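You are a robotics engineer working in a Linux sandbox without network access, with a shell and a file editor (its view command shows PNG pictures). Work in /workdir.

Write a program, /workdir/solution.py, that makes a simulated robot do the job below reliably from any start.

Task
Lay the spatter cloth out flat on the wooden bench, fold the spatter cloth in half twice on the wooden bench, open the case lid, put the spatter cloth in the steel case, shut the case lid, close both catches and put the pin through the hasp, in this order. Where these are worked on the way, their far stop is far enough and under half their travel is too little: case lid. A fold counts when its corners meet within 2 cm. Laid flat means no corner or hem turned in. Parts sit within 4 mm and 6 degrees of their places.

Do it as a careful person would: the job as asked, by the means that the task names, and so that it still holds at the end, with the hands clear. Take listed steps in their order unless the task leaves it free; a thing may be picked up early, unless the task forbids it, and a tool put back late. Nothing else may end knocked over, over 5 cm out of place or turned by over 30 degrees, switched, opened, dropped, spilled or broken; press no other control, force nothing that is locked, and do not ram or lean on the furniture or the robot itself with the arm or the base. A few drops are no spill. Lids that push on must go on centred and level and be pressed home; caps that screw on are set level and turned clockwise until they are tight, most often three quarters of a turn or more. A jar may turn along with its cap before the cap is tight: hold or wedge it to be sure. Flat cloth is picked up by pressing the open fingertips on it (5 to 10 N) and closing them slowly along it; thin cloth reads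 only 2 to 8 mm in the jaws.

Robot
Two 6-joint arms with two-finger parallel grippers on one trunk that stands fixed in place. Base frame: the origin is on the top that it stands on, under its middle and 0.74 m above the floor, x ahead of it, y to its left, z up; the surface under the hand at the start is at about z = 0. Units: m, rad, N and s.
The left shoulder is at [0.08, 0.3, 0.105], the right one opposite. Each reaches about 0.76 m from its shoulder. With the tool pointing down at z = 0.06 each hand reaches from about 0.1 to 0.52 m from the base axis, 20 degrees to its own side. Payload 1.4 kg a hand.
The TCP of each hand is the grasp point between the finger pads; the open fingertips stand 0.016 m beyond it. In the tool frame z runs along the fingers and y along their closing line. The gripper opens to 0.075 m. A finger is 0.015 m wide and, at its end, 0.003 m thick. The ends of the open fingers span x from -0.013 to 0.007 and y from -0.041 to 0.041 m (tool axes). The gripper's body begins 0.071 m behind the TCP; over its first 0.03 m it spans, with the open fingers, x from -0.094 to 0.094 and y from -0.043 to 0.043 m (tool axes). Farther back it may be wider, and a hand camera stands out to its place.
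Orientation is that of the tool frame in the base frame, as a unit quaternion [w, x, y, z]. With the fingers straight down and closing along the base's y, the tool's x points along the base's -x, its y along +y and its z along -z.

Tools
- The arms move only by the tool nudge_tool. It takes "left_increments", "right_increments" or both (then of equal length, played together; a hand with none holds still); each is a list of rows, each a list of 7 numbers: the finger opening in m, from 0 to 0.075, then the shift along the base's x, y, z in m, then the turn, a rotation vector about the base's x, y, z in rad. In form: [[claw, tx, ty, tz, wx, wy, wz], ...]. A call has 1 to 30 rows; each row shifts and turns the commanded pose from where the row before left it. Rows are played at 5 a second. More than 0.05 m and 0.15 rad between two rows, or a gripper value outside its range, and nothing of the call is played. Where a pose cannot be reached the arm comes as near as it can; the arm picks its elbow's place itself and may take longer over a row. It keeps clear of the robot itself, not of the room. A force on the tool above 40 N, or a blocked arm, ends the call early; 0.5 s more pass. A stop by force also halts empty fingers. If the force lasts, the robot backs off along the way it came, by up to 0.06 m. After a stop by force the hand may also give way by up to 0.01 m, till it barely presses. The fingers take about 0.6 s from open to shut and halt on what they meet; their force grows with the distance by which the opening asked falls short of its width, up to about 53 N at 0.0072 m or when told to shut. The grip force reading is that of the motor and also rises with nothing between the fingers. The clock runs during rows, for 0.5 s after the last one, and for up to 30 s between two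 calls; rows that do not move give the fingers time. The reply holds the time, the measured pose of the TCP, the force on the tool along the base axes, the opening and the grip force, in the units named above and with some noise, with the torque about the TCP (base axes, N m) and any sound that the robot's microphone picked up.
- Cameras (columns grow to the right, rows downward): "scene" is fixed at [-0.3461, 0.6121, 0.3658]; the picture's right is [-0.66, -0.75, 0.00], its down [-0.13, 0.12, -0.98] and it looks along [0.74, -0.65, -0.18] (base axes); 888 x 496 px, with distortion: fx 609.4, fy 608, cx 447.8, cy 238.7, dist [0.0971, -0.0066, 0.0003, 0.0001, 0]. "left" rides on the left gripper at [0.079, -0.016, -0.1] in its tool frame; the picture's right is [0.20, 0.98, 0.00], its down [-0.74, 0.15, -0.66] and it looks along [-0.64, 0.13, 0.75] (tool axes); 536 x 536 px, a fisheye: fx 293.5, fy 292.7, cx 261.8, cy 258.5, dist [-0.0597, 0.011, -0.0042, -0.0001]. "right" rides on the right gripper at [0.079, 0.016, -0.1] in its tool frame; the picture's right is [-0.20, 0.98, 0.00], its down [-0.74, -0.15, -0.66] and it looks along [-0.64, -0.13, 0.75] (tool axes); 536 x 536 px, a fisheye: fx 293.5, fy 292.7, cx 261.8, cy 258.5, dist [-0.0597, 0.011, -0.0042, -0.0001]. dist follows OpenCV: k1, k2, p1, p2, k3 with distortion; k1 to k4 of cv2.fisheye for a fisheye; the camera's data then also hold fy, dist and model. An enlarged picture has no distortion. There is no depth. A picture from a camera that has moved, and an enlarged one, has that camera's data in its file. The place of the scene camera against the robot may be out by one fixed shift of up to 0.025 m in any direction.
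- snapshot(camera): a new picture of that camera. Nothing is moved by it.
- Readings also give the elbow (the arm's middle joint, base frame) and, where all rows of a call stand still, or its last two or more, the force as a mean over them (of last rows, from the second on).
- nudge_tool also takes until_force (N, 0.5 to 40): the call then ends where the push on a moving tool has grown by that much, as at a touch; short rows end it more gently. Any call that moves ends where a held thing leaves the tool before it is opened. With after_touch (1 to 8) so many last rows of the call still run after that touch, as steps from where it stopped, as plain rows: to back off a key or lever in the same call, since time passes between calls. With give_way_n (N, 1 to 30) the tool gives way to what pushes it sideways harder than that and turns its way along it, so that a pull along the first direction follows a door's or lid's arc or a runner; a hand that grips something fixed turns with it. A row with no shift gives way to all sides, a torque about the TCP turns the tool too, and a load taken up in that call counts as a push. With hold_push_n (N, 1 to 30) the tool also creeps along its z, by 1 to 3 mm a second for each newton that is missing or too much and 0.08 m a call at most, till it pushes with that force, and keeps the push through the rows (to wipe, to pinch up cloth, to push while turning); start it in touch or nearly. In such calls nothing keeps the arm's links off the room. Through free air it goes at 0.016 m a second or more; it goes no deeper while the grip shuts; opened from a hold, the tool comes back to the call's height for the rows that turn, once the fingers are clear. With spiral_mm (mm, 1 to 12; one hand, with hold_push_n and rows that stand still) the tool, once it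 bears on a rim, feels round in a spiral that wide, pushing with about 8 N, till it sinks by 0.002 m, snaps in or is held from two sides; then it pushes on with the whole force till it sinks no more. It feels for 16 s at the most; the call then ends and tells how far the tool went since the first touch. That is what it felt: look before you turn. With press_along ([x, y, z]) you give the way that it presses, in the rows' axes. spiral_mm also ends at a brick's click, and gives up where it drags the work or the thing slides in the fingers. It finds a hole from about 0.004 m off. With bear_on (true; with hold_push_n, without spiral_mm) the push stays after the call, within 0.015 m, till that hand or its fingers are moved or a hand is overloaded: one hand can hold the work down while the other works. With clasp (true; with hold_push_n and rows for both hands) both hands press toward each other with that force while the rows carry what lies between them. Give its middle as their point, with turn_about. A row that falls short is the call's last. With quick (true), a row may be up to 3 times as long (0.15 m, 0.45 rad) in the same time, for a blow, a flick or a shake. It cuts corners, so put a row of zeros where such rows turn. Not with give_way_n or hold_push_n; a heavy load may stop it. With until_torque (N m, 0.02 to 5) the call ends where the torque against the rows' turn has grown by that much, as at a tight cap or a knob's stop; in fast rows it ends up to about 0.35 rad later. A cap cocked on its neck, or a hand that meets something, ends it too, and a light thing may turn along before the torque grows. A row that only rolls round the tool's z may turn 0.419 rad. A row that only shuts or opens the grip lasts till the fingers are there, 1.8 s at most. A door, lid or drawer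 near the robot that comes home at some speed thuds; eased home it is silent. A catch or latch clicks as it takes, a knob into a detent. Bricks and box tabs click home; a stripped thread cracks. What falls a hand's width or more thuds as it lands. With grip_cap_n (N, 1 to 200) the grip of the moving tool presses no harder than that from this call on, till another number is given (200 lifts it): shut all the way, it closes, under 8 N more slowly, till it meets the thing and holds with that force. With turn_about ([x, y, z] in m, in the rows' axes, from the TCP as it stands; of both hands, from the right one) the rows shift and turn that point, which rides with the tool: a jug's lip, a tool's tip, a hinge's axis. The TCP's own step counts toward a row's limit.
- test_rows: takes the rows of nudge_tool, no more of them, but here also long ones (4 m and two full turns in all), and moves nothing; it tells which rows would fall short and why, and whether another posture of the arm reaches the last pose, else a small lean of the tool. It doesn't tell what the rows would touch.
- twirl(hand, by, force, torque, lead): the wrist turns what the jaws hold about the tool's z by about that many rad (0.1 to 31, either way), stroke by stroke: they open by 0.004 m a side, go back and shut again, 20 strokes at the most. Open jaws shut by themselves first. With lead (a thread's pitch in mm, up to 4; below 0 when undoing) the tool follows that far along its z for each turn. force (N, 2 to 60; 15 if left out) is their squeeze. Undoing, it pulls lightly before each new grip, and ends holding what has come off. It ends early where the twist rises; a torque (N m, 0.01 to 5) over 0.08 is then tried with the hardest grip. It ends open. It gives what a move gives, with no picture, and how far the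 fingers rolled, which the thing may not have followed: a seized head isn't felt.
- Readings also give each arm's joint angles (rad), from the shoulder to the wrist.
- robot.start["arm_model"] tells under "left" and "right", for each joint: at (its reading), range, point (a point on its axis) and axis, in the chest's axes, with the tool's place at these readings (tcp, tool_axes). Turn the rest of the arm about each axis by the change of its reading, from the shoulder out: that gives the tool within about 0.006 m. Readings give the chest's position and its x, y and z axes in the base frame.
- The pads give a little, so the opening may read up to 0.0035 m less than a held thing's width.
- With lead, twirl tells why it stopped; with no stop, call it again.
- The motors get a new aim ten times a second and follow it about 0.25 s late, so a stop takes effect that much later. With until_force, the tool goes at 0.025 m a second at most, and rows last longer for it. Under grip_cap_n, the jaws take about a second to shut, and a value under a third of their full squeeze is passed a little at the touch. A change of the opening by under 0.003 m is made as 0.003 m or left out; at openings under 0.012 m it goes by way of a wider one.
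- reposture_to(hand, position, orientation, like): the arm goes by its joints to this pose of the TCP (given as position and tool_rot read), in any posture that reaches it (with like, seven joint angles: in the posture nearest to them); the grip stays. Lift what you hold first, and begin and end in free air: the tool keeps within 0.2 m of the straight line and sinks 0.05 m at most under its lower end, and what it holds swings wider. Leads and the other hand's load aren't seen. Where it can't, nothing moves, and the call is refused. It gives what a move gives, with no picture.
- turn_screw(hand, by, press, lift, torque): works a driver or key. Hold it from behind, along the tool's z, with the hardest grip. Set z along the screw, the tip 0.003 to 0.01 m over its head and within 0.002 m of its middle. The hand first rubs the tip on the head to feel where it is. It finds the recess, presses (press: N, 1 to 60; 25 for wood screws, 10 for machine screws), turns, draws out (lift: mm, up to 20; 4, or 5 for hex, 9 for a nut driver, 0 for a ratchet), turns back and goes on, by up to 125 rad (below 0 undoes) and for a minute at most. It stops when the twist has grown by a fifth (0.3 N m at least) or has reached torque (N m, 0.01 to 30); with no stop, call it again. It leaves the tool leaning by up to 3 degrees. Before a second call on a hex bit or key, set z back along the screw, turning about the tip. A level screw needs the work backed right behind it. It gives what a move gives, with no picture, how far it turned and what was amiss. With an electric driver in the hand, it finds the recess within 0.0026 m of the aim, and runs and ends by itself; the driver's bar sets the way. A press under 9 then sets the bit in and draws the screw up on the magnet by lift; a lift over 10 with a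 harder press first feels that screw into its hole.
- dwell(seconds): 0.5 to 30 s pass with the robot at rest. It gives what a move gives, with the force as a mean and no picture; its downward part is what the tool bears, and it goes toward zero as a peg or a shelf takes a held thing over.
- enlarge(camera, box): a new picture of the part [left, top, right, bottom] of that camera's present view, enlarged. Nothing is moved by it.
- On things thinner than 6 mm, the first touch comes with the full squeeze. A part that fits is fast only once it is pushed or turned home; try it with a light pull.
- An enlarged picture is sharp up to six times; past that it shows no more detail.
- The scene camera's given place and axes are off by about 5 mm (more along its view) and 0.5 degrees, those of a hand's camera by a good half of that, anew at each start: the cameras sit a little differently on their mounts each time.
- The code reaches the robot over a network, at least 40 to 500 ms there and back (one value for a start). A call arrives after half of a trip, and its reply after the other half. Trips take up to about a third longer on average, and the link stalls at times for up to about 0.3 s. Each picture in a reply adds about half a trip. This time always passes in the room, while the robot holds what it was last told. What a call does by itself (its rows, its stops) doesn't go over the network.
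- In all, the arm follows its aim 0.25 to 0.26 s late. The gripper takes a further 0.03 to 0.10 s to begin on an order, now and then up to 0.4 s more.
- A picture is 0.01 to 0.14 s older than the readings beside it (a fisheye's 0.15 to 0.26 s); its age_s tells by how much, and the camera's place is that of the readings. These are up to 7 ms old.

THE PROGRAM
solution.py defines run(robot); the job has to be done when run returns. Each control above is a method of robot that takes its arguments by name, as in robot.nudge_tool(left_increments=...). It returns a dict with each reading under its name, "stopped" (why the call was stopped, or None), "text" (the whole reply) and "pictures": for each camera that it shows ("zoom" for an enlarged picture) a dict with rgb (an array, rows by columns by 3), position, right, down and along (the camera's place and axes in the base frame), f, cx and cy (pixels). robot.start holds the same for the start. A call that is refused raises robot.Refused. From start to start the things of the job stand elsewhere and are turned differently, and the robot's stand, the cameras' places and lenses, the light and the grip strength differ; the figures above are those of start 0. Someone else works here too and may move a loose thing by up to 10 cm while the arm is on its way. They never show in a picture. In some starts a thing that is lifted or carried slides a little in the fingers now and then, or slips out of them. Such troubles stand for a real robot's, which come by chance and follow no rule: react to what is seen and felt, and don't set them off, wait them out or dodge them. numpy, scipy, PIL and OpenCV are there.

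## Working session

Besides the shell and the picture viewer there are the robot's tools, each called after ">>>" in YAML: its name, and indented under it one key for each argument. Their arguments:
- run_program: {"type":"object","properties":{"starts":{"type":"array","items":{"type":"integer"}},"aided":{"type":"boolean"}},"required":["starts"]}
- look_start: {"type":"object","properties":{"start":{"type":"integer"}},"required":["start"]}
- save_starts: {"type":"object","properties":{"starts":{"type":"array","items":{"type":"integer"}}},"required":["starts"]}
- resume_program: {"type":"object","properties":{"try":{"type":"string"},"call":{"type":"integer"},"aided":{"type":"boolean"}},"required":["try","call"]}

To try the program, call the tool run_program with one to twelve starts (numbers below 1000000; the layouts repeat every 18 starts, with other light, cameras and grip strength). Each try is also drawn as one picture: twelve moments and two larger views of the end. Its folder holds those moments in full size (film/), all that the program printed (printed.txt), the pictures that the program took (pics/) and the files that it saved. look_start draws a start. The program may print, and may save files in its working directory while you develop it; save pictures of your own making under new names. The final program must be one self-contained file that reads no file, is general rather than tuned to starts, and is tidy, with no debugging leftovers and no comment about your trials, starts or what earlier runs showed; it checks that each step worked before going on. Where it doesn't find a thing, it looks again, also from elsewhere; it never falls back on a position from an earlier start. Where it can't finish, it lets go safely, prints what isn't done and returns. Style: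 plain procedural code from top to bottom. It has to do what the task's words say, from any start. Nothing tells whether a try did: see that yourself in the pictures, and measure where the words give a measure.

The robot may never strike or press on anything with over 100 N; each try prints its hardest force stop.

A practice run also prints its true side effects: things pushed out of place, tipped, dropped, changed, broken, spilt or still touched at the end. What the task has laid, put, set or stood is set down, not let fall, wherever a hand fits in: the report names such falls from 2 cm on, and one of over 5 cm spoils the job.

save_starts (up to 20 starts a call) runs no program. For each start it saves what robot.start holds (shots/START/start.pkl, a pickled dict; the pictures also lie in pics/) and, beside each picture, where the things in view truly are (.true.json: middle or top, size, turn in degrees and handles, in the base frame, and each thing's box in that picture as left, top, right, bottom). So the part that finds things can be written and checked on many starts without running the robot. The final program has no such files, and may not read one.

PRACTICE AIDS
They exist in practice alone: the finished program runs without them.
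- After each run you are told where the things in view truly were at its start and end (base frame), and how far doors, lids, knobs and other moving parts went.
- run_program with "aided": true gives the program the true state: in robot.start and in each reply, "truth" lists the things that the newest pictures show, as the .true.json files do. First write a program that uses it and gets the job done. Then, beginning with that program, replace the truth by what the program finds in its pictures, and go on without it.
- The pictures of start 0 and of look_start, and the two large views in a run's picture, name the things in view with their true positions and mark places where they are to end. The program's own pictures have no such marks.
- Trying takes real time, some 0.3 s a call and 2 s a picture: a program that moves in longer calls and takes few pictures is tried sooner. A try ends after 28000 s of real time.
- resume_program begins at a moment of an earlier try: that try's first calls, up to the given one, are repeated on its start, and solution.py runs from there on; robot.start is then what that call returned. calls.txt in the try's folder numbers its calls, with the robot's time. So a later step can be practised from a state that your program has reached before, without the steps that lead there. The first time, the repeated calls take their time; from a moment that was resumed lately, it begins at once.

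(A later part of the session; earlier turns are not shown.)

View /workdir/dev/a.png

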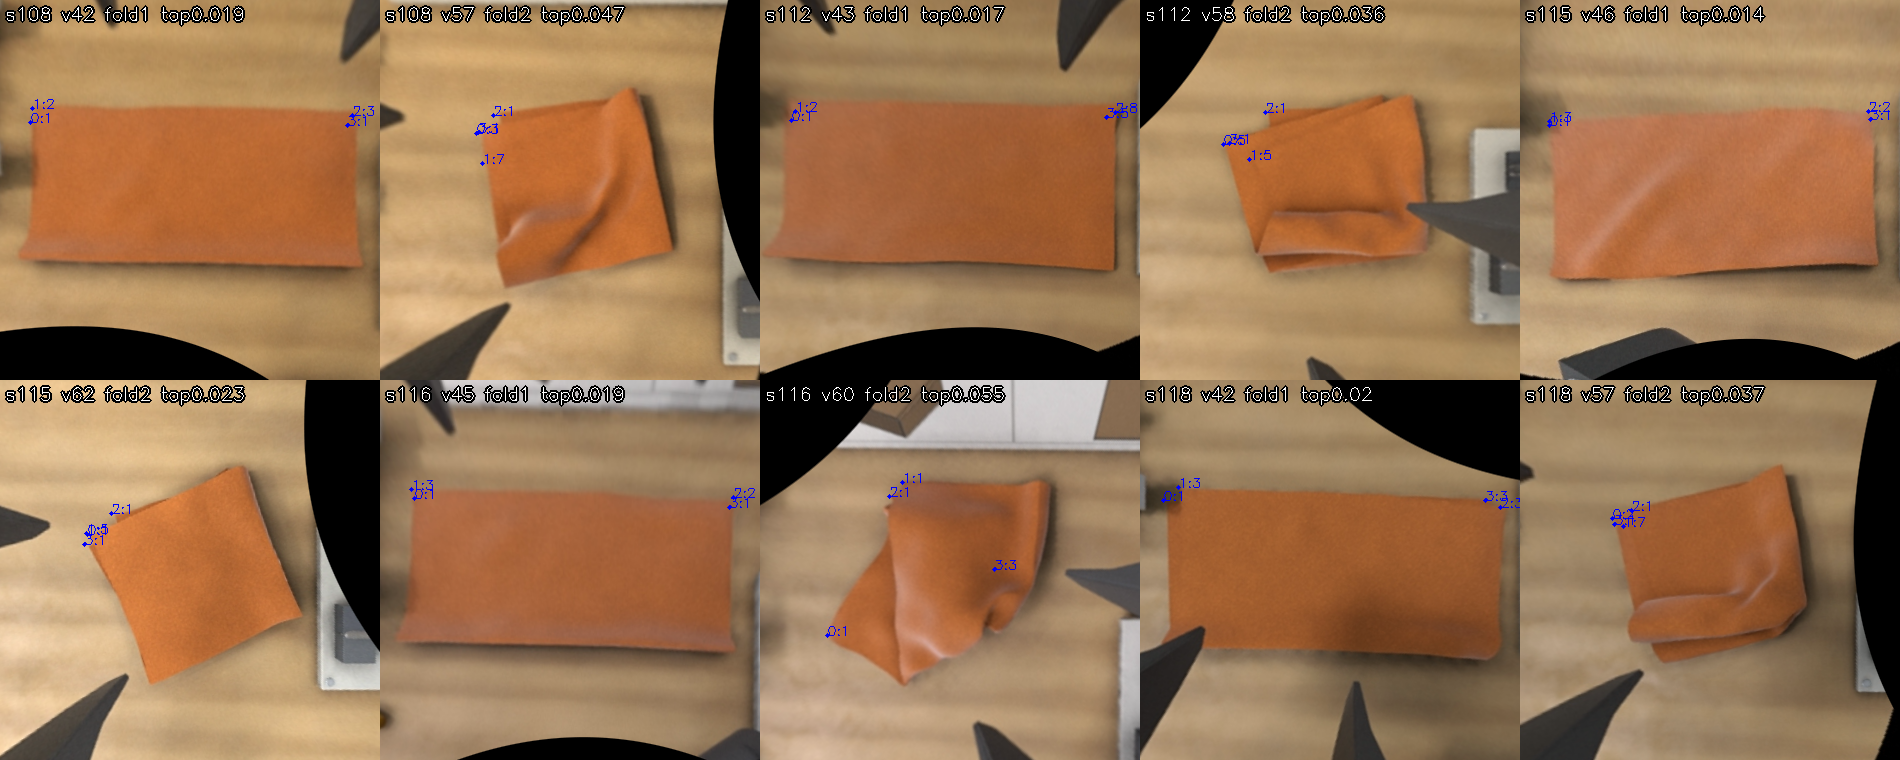

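```bash
cd /workdir && NOT=look_over python3 dev/v28.py 7 ridge2 31:108 31:115 31:118
```

```text
(no output)
```

View /workdir/dev/a.png

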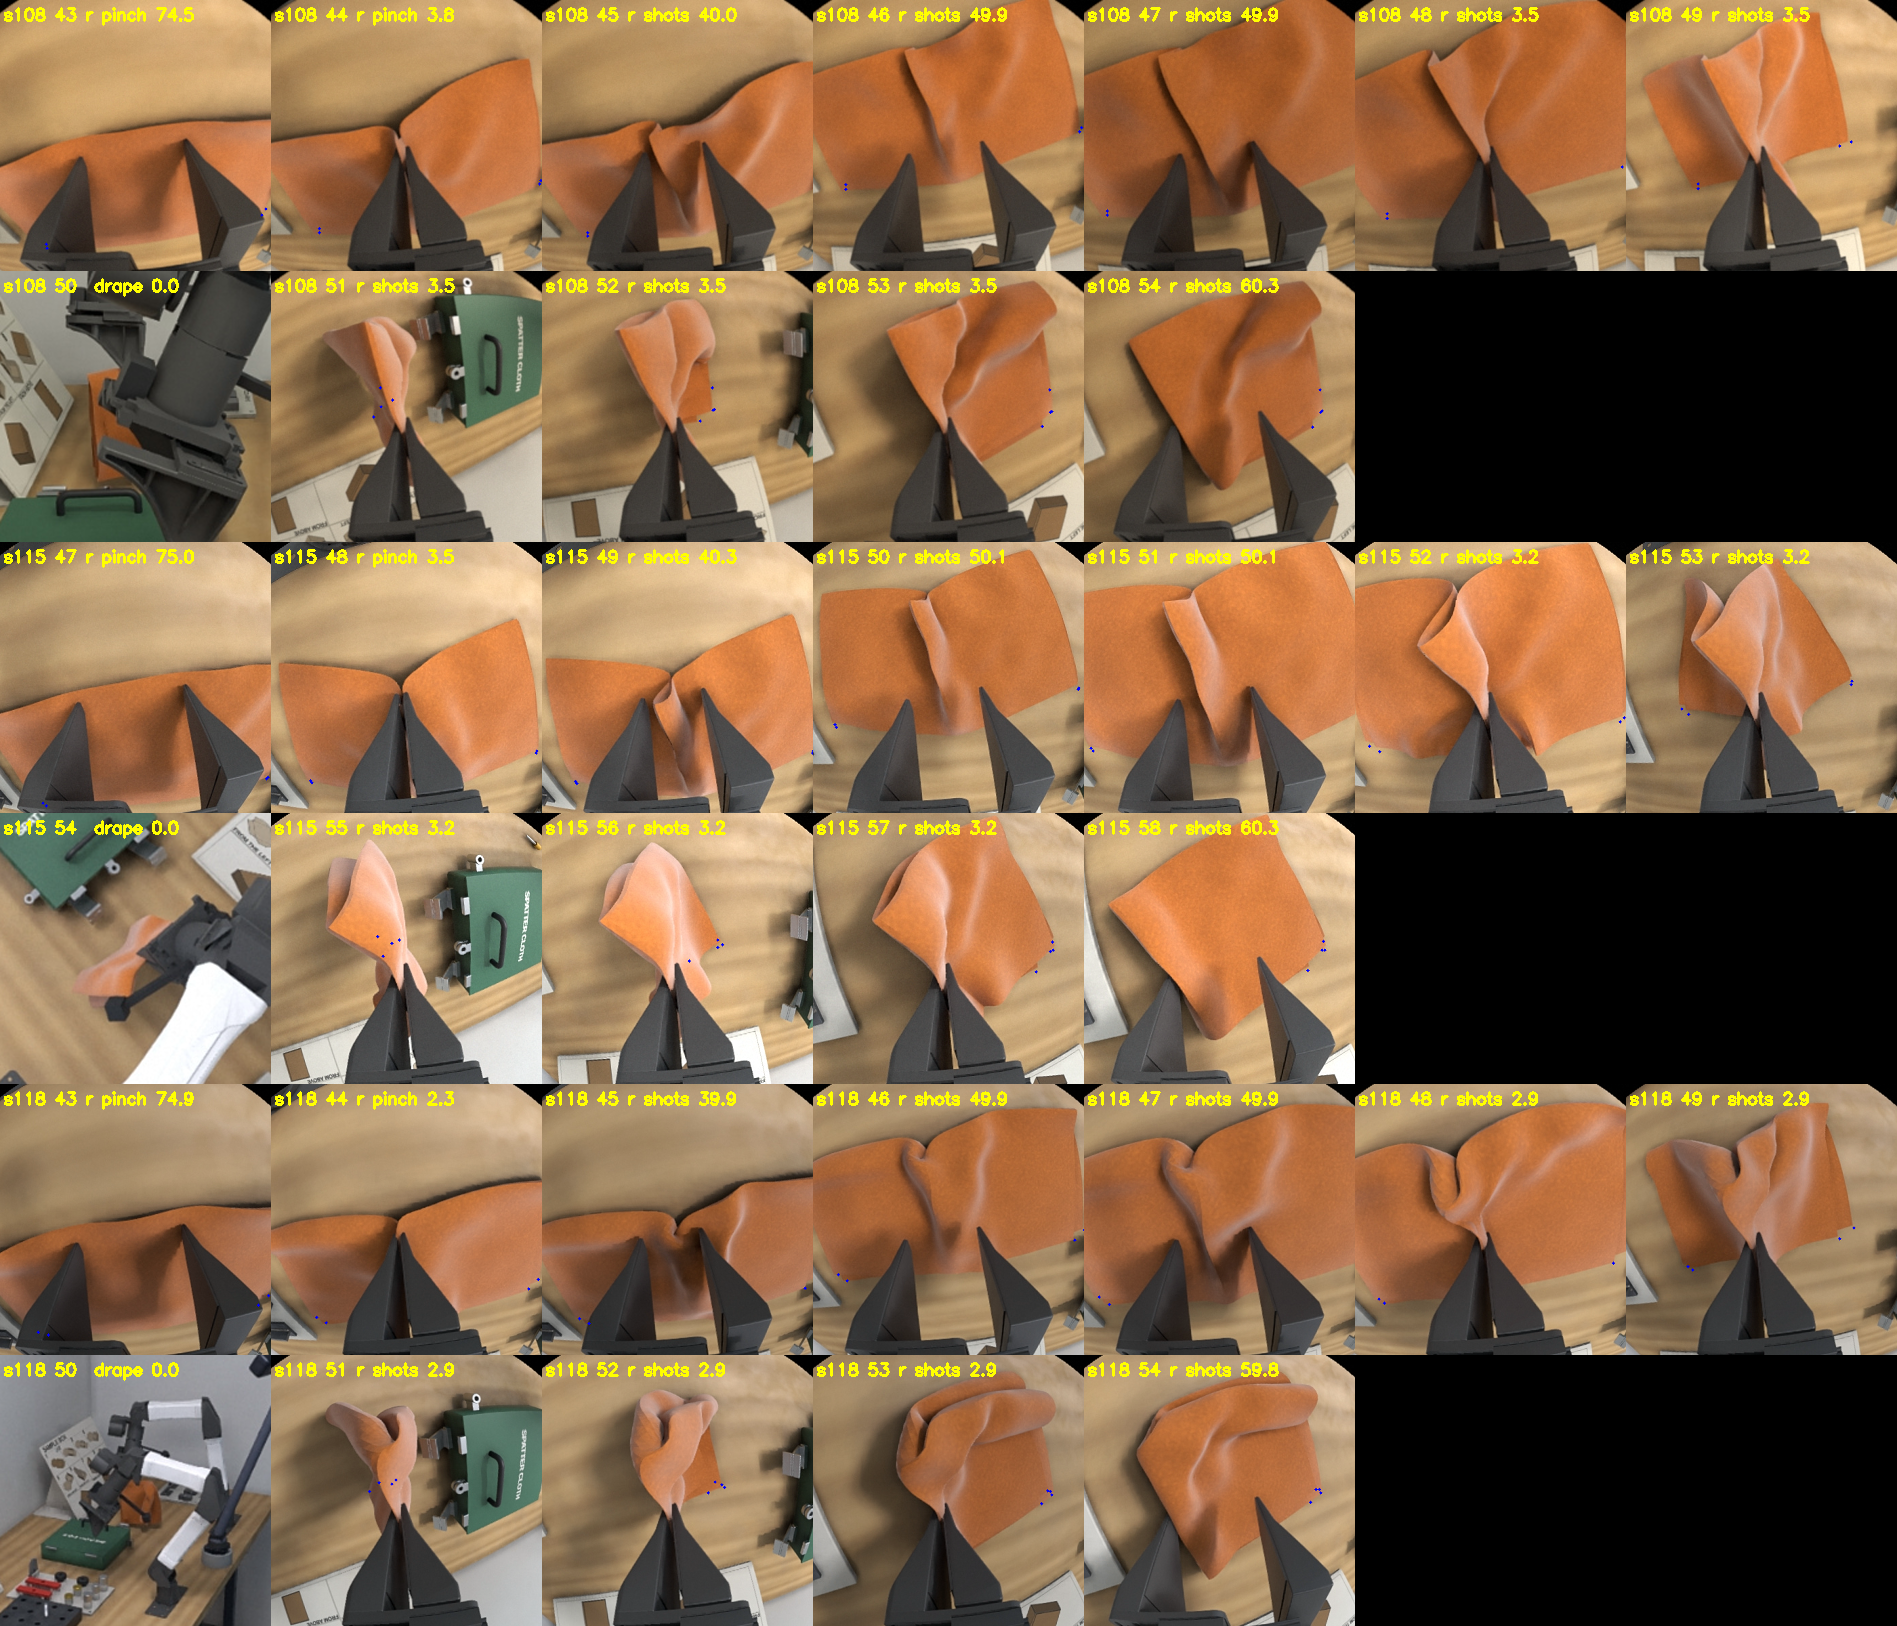

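```bash
cd /workdir && cat > /tmp/lay.py <<'E'
import sys,re,numpy as np
run=sys.argv[1]; key=sys.argv[2]
for s in sys.argv[3:]:
    print('==',s); on=False
    for l in open(f'/workdir/runs/{run}_start{s}/log.txt'):
        if key in l: on=True
        if not on: continue
        m=re.search(r'view (\d+) (\S+) (\S+) (\[\[.*\]\]) (\S+) (\S+)',l)
        if m and 'look_over' not in m[3]:
            c=np.array(eval(m[4]))*1000; d=lambda i,j:round(np.linalg.norm(c[i]-c[j]))
            print(' v',m[1],m[3][-14:],'03',d(0,3),'12',d(1,2),'c1-c0',(c[1]-c[0]).round().astype(int),'c2-c3',(c[2]-c[3]).round().astype(int),'z',c[:,2].astype(int),'top',m[6],'tip',tip)
        m=re.search(r' r \d+ tip (\S+) F (\S+) w (\S+)',l)
        if m: tip=m[1]+' w'+m[3]
        if 'floor' in l: print('  ',l.strip())
E
python3 - <<'E'
import re
s=open('/tmp/lay.py').read().replace("on=False\n","on=False; tip=''\n"); open('/tmp/lay.py','w').write(s)
E
python3 /tmp/lay.py 031 "ridge1" 115 108 118 | cut -c1-150
```

```text
== 115
 v 29 n/ridge1/pinch 03 298 12 303 c1-c0 [296  -1  -8] c2-c3 [300  -6  -3] z [9 1 1 4] top 0.014 tip [-0.1295,-0.4614,-0.0009] w0.06
 v 30 n/ridge1/pinch 03 298 12 303 c1-c0 [296  -1  -8] c2-c3 [300  -6  -3] z [9 1 1 4] top 0.014 tip [-0.1295,-0.4614,-0.0009] w0.06
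 v 31 n/ridge1/pinch 03 307 12 305 c1-c0 [250 -12  -1] c2-c3 [261 -10  -2] z [2 1 1 3] top 0.032 tip [-0.1349,-0.4581,0.0124] w0.0023
 v 32 n/ridge1/pinch 03 307 12 305 c1-c0 [250 -12  -1] c2-c3 [261 -10  -2] z [2 1 1 3] top 0.032 tip [-0.1349,-0.4581,0.0124] w0.0023
 v 33 n/ridge1/drape 03 303 12 302 c1-c0 [43 -3 14] c2-c3 [ 2  0 -1] z [12 26 13 14] top 0.164 tip [-0.0016,-0.4659,0.144] w0.0023
 v 34 e1/drape/shots 03 304 12 301 c1-c0 [45 -4 14] c2-c3 [ 1  1 -1] z [12 26 13 14] top 0.164 tip [-0.0016,-0.4659,0.144] w0.0023
 v 35 e1/drape/shots 03 304 12 301 c1-c0 [45 -4 14] c2-c3 [ 2  1 -1] z [12 26 13 14] top 0.164 tip [-0.0016,-0.4659,0.144] w0.0023
 v 36 e1/drape/shots 03 306 12 302 c1-c0 [ 3 -2  1] c2-c3 [11  2  0] z [1 2 1 1] top 0.109 tip [-0.0837,-0.4642,0.0861] w0.0023
 v 37 e1/drape/shots 03 306 12 302 c1-c0 [ 3 -2  1] c2-c3 [11  2  0] z [1 2 1 1] top 0.109 tip [-0.0837,-0.4642,0.0861] w0.0023
 v 38 e1/drape/shots 03 308 12 304 c1-c0 [ 1 -2  2] c2-c3 [7 2 1] z [1 3 2 1] top 0.048 tip [-0.1845,-0.4663,0.0279] w0.0023
 v 39 e1/drape/shots 03 308 12 304 c1-c0 [ 1 -2  2] c2-c3 [7 2 1] z [1 3 2 1] top 0.048 tip [-0.1845,-0.4663,0.0279] w0.0023
 v 40 e1/drape/shots 03 308 12 304 c1-c0 [ 1 -2  2] c2-c3 [6 2 1] z [1 3 2 1] top 0.014 tip [-0.1831,-0.4672,0.029] w0.0603
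 v 41 e1/drape/shots 03 308 12 304 c1-c0 [ 1 -2  2] c2-c3 [6 2 1] z [1 3 2 1] top 0.014 tip [-0.1831,-0.4672,0.029] w0.0603
 v 47 n/ridge2/pinch 03 308 12 303 c1-c0 [ 1 -2  2] c2-c3 [6 3 1] z [1 3 2 1] top 0.014 tip [-0.2036,-0.331,0.0007] w0.075
 v 48 n/ridge2/pinch 03 291 12 289 c1-c0 [ 2 -1  2] c2-c3 [3 1 1] z [1 3 2 1] top 0.044 tip [-0.2091,-0.3304,0.0176] w0.0035
 v 49 n/ridge2/shots 03 296 12 293 c1-c0 [ 1 -2  2] c2-c3 [3 1 1] z [1 3 2 1] top 0.037 tip [-0.2028,-0.3309,0.0093] w0.0403
 v 50 n/ridge2/shots 03 296 12 293 c1-c0 [ 1 -2  2] c2-c3 [3 1 1] z [1 3 2 1] top 0.037 tip [-0.1399,-0.329,0.0476] w0.0501
   [201 t=320 w=704] floor 0.001074
 v 51 n/ridge2/shots 03 296 12 293 c1-c0 [ 1 -2  2] c2-c3 [3 1 1] z [1 3 2 1] top 0.037 tip [-0.1419,-0.3294,0.004] w0.0501
 v 52 n/ridge2/shots 03 261 12 245 c1-c0 [ 3 -5  2] c2-c3 [ 8 11  1] z [1 3 2 1] top 0.057 tip [-0.1419,-0.3298,0.0044] w0.0032
 v 53 n/ridge2/shots 03 203 12 193 c1-c0 [ 3 -2  2] c2-c3 [8 8 1] z [1 3 2 1] top 0.128 tip [-0.1408,-0.3301,0.0692] w0.0032
 v 54 n/ridge2/drape 03 22 12 30 c1-c0 [-2 10  3] c2-c3 [22 -3 20] z [36 39 43 23] top 0.195 tip [-0.0875,-0.2394,0.1588] w0.0032
 v 55 e2/drape/shots 03 23 12 31 c1-c0 [-2 10  2] c2-c3 [22 -3 20] z [36 38 43 23] top 0.195 tip [-0.0875,-0.2394,0.1588] w0.0032
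 v 56 e2/drape/shots 03 10 12 48 c1-c0 [-2  6  0] c2-c3 [ 22 -41   0] z [1 1 1 1] top 0.15 tip [-0.0853,-0.3192,0.1025] w0.0032
 v 57 e2/drape/shots 03 10 12 33 c1-c0 [-2  1  4] c2-c3 [ 30 -26   0] z [1 5 1 1] top 0.076 tip [-0.0875,-0.4214,0.0274] w0.0032
 v 58 e2/drape/shots 03 10 12 32 c1-c0 [-1  1  4] c2-c3 [ 30 -26   0] z [1 5 1 1] top 0.034 tip [-0.0873,-0.4211,0.027] w0.0603
== 108
 v 26 n/ridge1/pinch 03 300 12 304 c1-c0 [302  -1   0] c2-c3 [299  -5  -2] z [1 1 1 3] top 0.012 tip [-0.0779,-0.4583,0.0031] w0.0496
 v 27 n/ridge1/pinch 03 300 12 304 c1-c0 [302  -1   0] c2-c3 [299  -5  -2] z [1 1 1 3] top 0.012 tip [-0.0779,-0.4583,0.0031] w0.0496
 v 28 n/ridge1/pinch 03 303 12 306 c1-c0 [265  -6   0] c2-c3 [257  -9  -1] z [1 1 1 2] top 0.033 tip [-0.0821,-0.4553,0.0163] w0.0026
 v 29 n/ridge1/pinch 03 303 12 306 c1-c0 [265  -6   0] c2-c3 [257  -9  -1] z [1 1 1 2] top 0.033 tip [-0.0821,-0.4553,0.0163] w0.0026
 v 30 n/ridge1/drape 03 300 12 304 c1-c0 [28  2  7] c2-c3 [13 -2 -1] z [13 20 18 19] top 0.168 tip [0.0486,-0.4675,0.1516] w0.0026
 v 31 e1/drape/shots 03 300 12 303 c1-c0 [30  1  7] c2-c3 [10 -2 -1] z [13 20 18 19] top 0.168 tip [0.0486,-0.4675,0.1516] w0.0026
 v 32 e1/drape/shots 03 300 12 303 c1-c0 [28  1  7] c2-c3 [11 -2 -1] z [13 20 18 19] top 0.168 tip [0.0486,-0.4675,0.1516] w0.0026
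 v 33 e1/drape/shots 03 304 12 301 c1-c0 [14 -3  1] c2-c3 [11 -1  2] z [1 2 3 1] top 0.109 tip [-0.0318,-0.4645,0.0921] w0.0026
 v 34 e1/drape/shots 03 304 12 301 c1-c0 [14 -3  1] c2-c3 [11 -1  2] z [1 2 3 1] top 0.109 tip [-0.0318,-0.4645,0.0921] w0.0026
 v 35 e1/drape/shots 03 304 12 303 c1-c0 [13 -4  1] c2-c3 [ 7 -3  2] z [1 2 3 1] top 0.044 tip [-0.133,-0.4671,0.0275] w0.0026
 v 36 e1/drape/shots 03 304 12 303 c1-c0 [13 -4  1] c2-c3 [ 7 -3  2] z [1 2 3 1] top 0.044 tip [-0.133,-0.4671,0.0275] w0.0026
 v 37 e1/drape/shots 03 304 12 304 c1-c0 [13 -3  1] c2-c3 [ 7 -3  2] z [1 2 3 1] top 0.019 tip [-0.1329,-0.4655,0.0276] w0.0594
 v 38 e1/drape/shots 03 304 12 304 c1-c0 [13 -3  1] c2-c3 [ 7 -3  2] z [1 2 3 1] top 0.019 tip [-0.1329,-0.4655,0.0276] w0.0594
 v 43 n/ridge2/pinch 03 304 12 304 c1-c0 [11 -3  1] c2-c3 [ 7 -3  2] z [1 2 3 1] top 0.019 tip [-0.1397,-0.3294,0.0032] w0.0745
 v 44 n/ridge2/pinch 03 294 12 295 c1-c0 [ 4 -2  1] c2-c3 [ 6 -3  2] z [1 2 3 1] top 0.036 tip [-0.1383,-0.33,0.0177] w0.0038
 v 45 n/ridge2/shots 03 300 12 300 c1-c0 [ 5 -3  1] c2-c3 [ 6 -3  2] z [1 2 3 1] top 0.026 tip [-0.1357,-0.3293,0.0093] w0.04
 v 46 n/ridge2/shots 03 300 12 300 c1-c0 [ 5 -3  1] c2-c3 [ 6 -3  2] z [1 2 3 1] top 0.026 tip [-0.0824,-0.3279,0.049] w0.0499
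   [185 t=310 w=715] floor 0.00258
 v 47 n/ridge2/shots 03 300 12 300 c1-c0 [ 4 -3  1] c2-c3 [ 6 -3  2] z [1 2 3 1] top 0.022 tip [-0.0815,-0.3308,0.0045] w0.0499
 v 48 n/ridge2/shots 03 271 12 262 c1-c0 [  1 -13   2] c2-c3 [ 6 -3  2] z [1 3 3 1] top 0.038 tip [-0.0823,-0.331,0.0051] w0.0035
 v 49 n/ridge2/shots 03 198 12 185 c1-c0 [  2 -16   2] c2-c3 [ 6 -2  2] z [1 3 3 1] top 0.103 tip [-0.0832,-0.33,0.0699] w0.0035
 v 50 n/ridge2/drape 03 21 12 49 c1-c0 [-28 -15   6] c2-c3 [  6 -23   5] z [24 30 27 22] top 0.179 tip [-0.0351,-0.2394,0.1599] w0.0035
 v 51 e2/drape/shots 03 21 12 48 c1-c0 [-29 -13   6] c2-c3 [  8 -15   5] z [24 30 27 22] top 0.179 tip [-0.0351,-0.2394,0.1599] w0.0035
 v 52 e2/drape/shots 03 2 12 51 c1-c0 [-33   0   2] c2-c3 [ 12 -19   0] z [2 4 1 1] top 0.127 tip [-0.0361,-0.3181,0.1024] w0.0035
 v 53 e2/drape/shots 03 2 12 49 c1-c0 [-31  -8   4] c2-c3 [ 16 -14   0] z [3 7 1 1] top 0.049 tip [-0.0373,-0.4212,0.0255] w0.0035
 v 54 e2/drape/shots 03 3 12 49 c1-c0 [-30  -8   4] c2-c3 [ 16 -15   0] z [3 7 1 1] top 0.048 tip [-0.0377,-0.4201,0.0264] w0.0603
== 118
 v 25 n/ridge1/pinch 03 301 12 306 c1-c0 [305  -1   0] c2-c3 [299  -6   0] z [1 1 3 3] top 0.013 tip [-0.1275,-0.4654,0.0027] w0.0501
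 v 26 n/ridge1/pinch 03 301 12 306 c1-c0 [305  -1   0] c2-c3 [299  -6   0] z [1 1 3 3] top 0.013 tip [-0.1275,-0.4654,0.0027] w0.0501
 v 27 n/ridge1/pinch 03 305 12 307 c1-c0 [262 -16   0] c2-c3 [243 -17   0] z [1 1 1 1] top 0.03 tip [-0.1235,-0.4655,0.0182] w0.0023
 v 28 n/ridge1/pinch 03 305 12 307 c1-c0 [262 -16   0] c2-c3 [243 -17   0] z [1 1 1 1] top 0.03 tip [-0.1235,-0.4655,0.0182] w0.0023
 v 29 n/ridge1/drape 03 303 12 306 c1-c0 [ 18 -13   1] c2-c3 [ 17 -15  13] z [16 17 32 19] top 0.165 tip [-0.0038,-0.4676,0.1507] w0.0023
 v 30 e1/drape/shots 03 303 12 306 c1-c0 [ 19 -13   2] c2-c3 [ 17 -15  13] z [15 17 32 19] top 0.165 tip [-0.0038,-0.4676,0.1507] w0.0023
 v 31 e1/drape/shots 03 303 12 306 c1-c0 [ 19 -13   1] c2-c3 [ 21 -15  13] z [16 17 32 19] top 0.165 tip [-0.0038,-0.4676,0.1507] w0.0023
 v 32 e1/drape/shots 03 306 12 305 c1-c0 [ 13 -15   2] c2-c3 [ -3 -14   0] z [1 3 1 1] top 0.111 tip [-0.0838,-0.4661,0.0901] w0.0023
 v 33 e1/drape/shots 03 306 12 305 c1-c0 [ 13 -15   2] c2-c3 [ -3 -14   0] z [1 3 1 1] top 0.111 tip [-0.0838,-0.4661,0.0901] w0.0023
 v 34 e1/drape/shots 03 308 12 307 c1-c0 [ 12 -15   2] c2-c3 [ -6 -13   0] z [1 3 2 2] top 0.043 tip [-0.1854,-0.4687,0.0298] w0.0023
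 v 35 e1/drape/shots 03 308 12 307 c1-c0 [ 12 -15   2] c2-c3 [ -6 -13   0] z [1 3 2 2] top 0.043 tip [-0.1854,-0.4687,0.0298] w0.0023
 v 36 e1/drape/shots 03 307 12 307 c1-c0 [ 12 -15   2] c2-c3 [ -6 -14   0] z [1 3 3 3] top 0.02 tip [-0.1836,-0.4716,0.0296] w0.0601
 v 37 e1/drape/shots 03 307 12 307 c1-c0 [ 12 -15   2] c2-c3 [ -6 -14   0] z [1 3 3 3] top 0.02 tip [-0.1836,-0.4716,0.0296] w0.0601
 v 43 n/ridge2/pinch 03 307 12 307 c1-c0 [ 12 -15   2] c2-c3 [ -7 -14  -1] z [1 3 3 4] top 0.02 tip [-0.1989,-0.3289,0.0024] w0.0749
 v 44 n/ridge2/pinch 03 291 12 287 c1-c0 [ 12 -14   2] c2-c3 [-11 -10  -2] z [1 3 4 6] top 0.041 tip [-0.2028,-0.3316,0.0198] w0.0023
 v 45 n/ridge2/shots 03 304 12 299 c1-c0 [ 12 -14   2] c2-c3 [-12  -9  -1] z [1 3 4 5] top 0.027 tip [-0.1946,-0.3272,0.0124] w0.0399
 v 46 n/ridge2/shots 03 304 12 299 c1-c0 [ 12 -14   2] c2-c3 [-12  -9  -2] z [1 3 3 5] top 0.029 tip [-0.1426,-0.3285,0.0457] w0.0499
   [172 t=296 w=700] floor 0.002335
 v 47 n/ridge2/shots 03 304 12 298 c1-c0 [ 12 -15   2] c2-c3 [-12  -9  -2] z [1 3 3 5] top 0.028 tip [-0.1406,-0.3317,0.0057] w0.0499
 v 48 n/ridge2/shots 03 276 12 259 c1-c0 [ 11 -21   1] c2-c3 [-7 -4 -1] z [1 2 4 5] top 0.04 tip [-0.1402,-0.3306,0.0072] w0.0029
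 v 49 n/ridge2/shots 03 206 12 190 c1-c0 [ 10 -20   1] c2-c3 [-6 -4  0] z [1 2 4 4] top 0.104 tip [-0.1411,-0.3305,0.0709] w0.0029
 v 50 n/ridge2/drape 03 20 12 43 c1-c0 [-13   5  16] c2-c3 [  4 -16   6] z [20 36 21 15] top 0.181 tip [-0.0883,-0.2398,0.1596] w0.0029
 v 51 e2/drape/shots 03 19 12 44 c1-c0 [-13   5  16] c2-c3 [  5 -18   7] z [20 36 22 15] top 0.181 tip [-0.0883,-0.2398,0.1596] w0.0029
 v 52 e2/drape/shots 03 5 12 18 c1-c0 [-12 -13   3] c2-c3 [  7 -20   0] z [2 5 1 1] top 0.13 tip [-0.0857,-0.3164,0.103] w0.0029
 v 53 e2/drape/shots 03 5 12 19 c1-c0 [-11 -14   5] c2-c3 [ 12 -16   0] z [2 7 1 1] top 0.051 tip [-0.0886,-0.4211,0.0262] w0.0029
 v 54 e2/drape/shots 03 5 12 19 c1-c0 [-10 -14   5] c2-c3 [ 13 -16   0] z [2 7 1 1] top 0.035 tip [-0.0882,-0.4202,0.0287] w0.0598
```

```bash
cd /workdir && H=.21 python3 dev/v26.py 31 flat,near 6 2 109 111 117 120 121 110
```

```text
(no output)
```

View /workdir/dev/a.png

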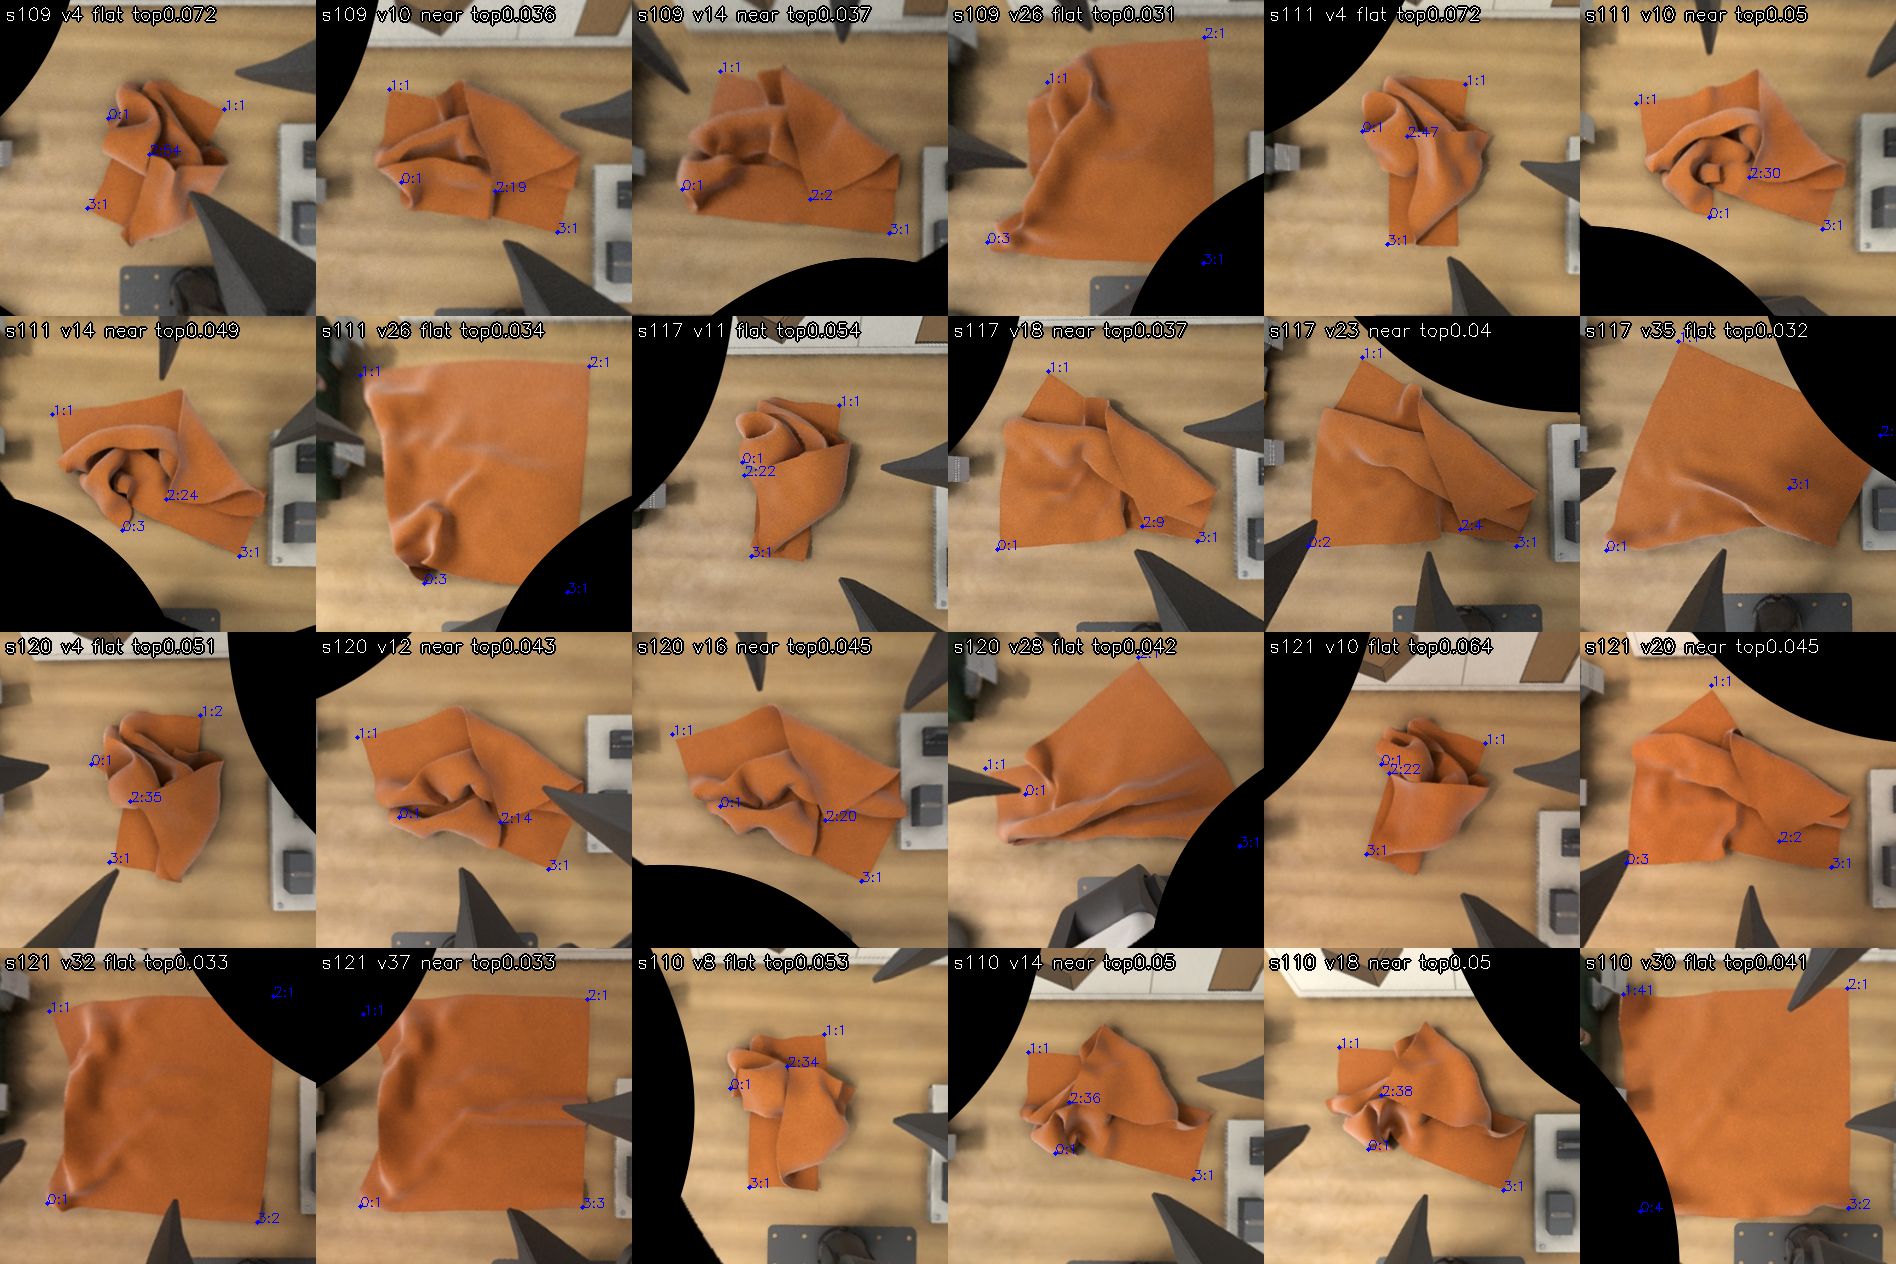

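```bash
cd /workdir && NOT=look_over H=150 python3 dev/v28.py 8 take_corners,hang,lay_sheet 31:109 31:111 31:117 31:121 31:110 && grep -n -E "span|lay_sheet" runs/031_start117/log.txt | cut -c1-170 | head -40
```

```text
180:[135 t=218 w=413]     lay_sheet/hang/carry l 16 tip [0.0742,-0.2121,0.2947] F [-2.1,4.2,-3.0] w 0.0026 27.5 
181:[135 t=218 w=413]     lay_sheet/hang/carry r 16 tip [0.0807,-0.4591,0.3018] F [-2.6,0.1,-3.2] w 0.0019 56.1 
182:[136 t=219 w=418]     lay_flat/lay_sheet/hang/stretch l 3 tip [0.0757,-0.2122,0.2887] F [1.1,-2.2,1.3] w 0.0026 27.1 
183:[136 t=219 w=418]     lay_flat/lay_sheet/hang/stretch r 3 tip [0.0814,-0.4599,0.3025] F [-0.8,0.4,-1.2] w 0.0019 55.6 
184:[136 t=219 w=418] span 0.2481 pull 1.355
185:[137 t=220 w=422]     lay_flat/lay_sheet/hang/stretch l 3 tip [0.0761,-0.2086,0.2882] F [-1.1,1.7,-2.3] w 0.0026 26.5 
186:[137 t=220 w=422]     lay_flat/lay_sheet/hang/stretch r 3 tip [0.0827,-0.4618,0.3029] F [-0.7,1.3,-1.9] w 0.0019 55.9 
187:[137 t=220 w=422] span 0.2538 pull -0.2097
188:[138 t=221 w=425]     lay_flat/lay_sheet/hang/stretch l 3 tip [0.0766,-0.2061,0.2899] F [0.8,-2.1,0.5] w 0.0026 27.4 
189:[138 t=221 w=425]     lay_flat/lay_sheet/hang/stretch r 3 tip [0.0832,-0.4642,0.3034] F [-0.2,0.9,-1.0] w 0.0019 55.7 
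190:[138 t=221 w=425] span 0.2585 pull 1.531
191:[139 t=223 w=430]     lay_flat/lay_sheet/hang/stretch l 3 tip [0.0777,-0.2023,0.2912] F [0.7,-3.4,1.4] w 0.0026 27.4 
192:[139 t=223 w=430]     lay_flat/lay_sheet/hang/stretch r 3 tip [0.0829,-0.4679,0.3037] F [-0.6,0.9,-1.6] w 0.0019 56.1 
193:[139 t=223 w=430] span 0.2659 pull 2.205
194:[140 t=224 w=437]     lay_flat/lay_sheet/hang/stretch l 3 tip [0.0766,-0.2006,0.2902] F [0.7,-2.8,1.1] w 0.0026 27.3 
195:[140 t=224 w=437]     lay_flat/lay_sheet/hang/stretch r 3 tip [0.0835,-0.4693,0.3035] F [-2.5,1.1,-1.3] w 0.0019 55.9 
196:[140 t=224 w=437] span 0.2691 pull 2.016
197:[141 t=224 w=440]   view 30 None lay_flat/lay_sheet/hang [[0.089,-0.194,0.282],[0.115,-0.278,0.041],[0.121,-0.546,0.17],[0.048,-0.446,0.193]] 0.2 0.309
200:[142 t=225 w=444]     lay_sheet/draw/carry l 2 tip [0.0988,-0.1933,0.2937] F [2.5,-3.8,0.8] w 0.0026 27.8 
201:[142 t=225 w=444]     lay_sheet/draw/carry r 2 tip [0.0973,-0.4631,0.2837] F [-1.0,-0.6,-0.7] w 0.0019 56.4 
202:[143 t=226 w=447]     lay_flat/lay_sheet/draw/settle l 1 tip [0.101,-0.1983,0.2766] F [1.2,-2.2,1.2] w 0.0026 26.6 
203:[144 t=227 w=450]     lay_flat/lay_sheet/draw/settle l 1 tip [0.1,-0.197,0.288] F [-2.7,3.2,-3.5] w 0.0026 27.2 
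206:[145 t=233 w=474]     lay_sheet/draw/carry l 20 tip [-0.1896,-0.1991,0.0294] F [0.9,-1.4,1.4] w 0.0026 27.1 
207:[145 t=233 w=474]     lay_sheet/draw/carry r 20 tip [-0.186,-0.4621,0.0302] F [1.0,0.8,0.9] w 0.0019 55.5 
208:[146 t=234 w=476]     lay_flat/lay_sheet/draw/settle l 1 tip [-0.1942,-0.1949,0.0224] F [0.7,-2.5,0.4] w 0.0026 26.8 
209:[146 t=234 w=476]     lay_flat/lay_sheet/draw/settle r 1 tip [-0.193,-0.463,0.0295] F [0.6,-1.2,0.1] w 0.0019 56.3 
210:[147 t=234 w=478]     lay_flat/lay_sheet/draw/settle l 1 tip [-0.1939,-0.196,0.0262] F [0.4,0.9,-1.0] w 0.0026 27 
211:[148 t=235 w=480]     lay_flat/lay_sheet/draw/settle l 1 tip [-0.1936,-0.1969,0.0277] F [-0.6,1.5,-0.1] w 0.0026 27.1 
212:[149 t=237 w=484]     lay_flat/lay_sheet/let_go/fingers l 4 tip [-0.1936,-0.1971,0.0307] F [-0.4,0.0,-0.8] w 0.0596 0.1 
213:[149 t=237 w=484]     lay_flat/lay_sheet/let_go/fingers r 4 tip [-0.1937,-0.4644,0.0294] F [-0.1,-0.3,0.3] w 0.0599 0.1 
216:[150 t=239 w=486]     lay_sheet/let_go/carry l 4 tip [-0.1965,-0.1963,0.0989] F [-0.7,1.5,-1.6] w 0.0596 0 
217:[150 t=239 w=486]     lay_sheet/let_go/carry r 4 tip [-0.1991,-0.4627,0.0943] F [0.1,0.8,-0.3] w 0.0599 0.1 
```

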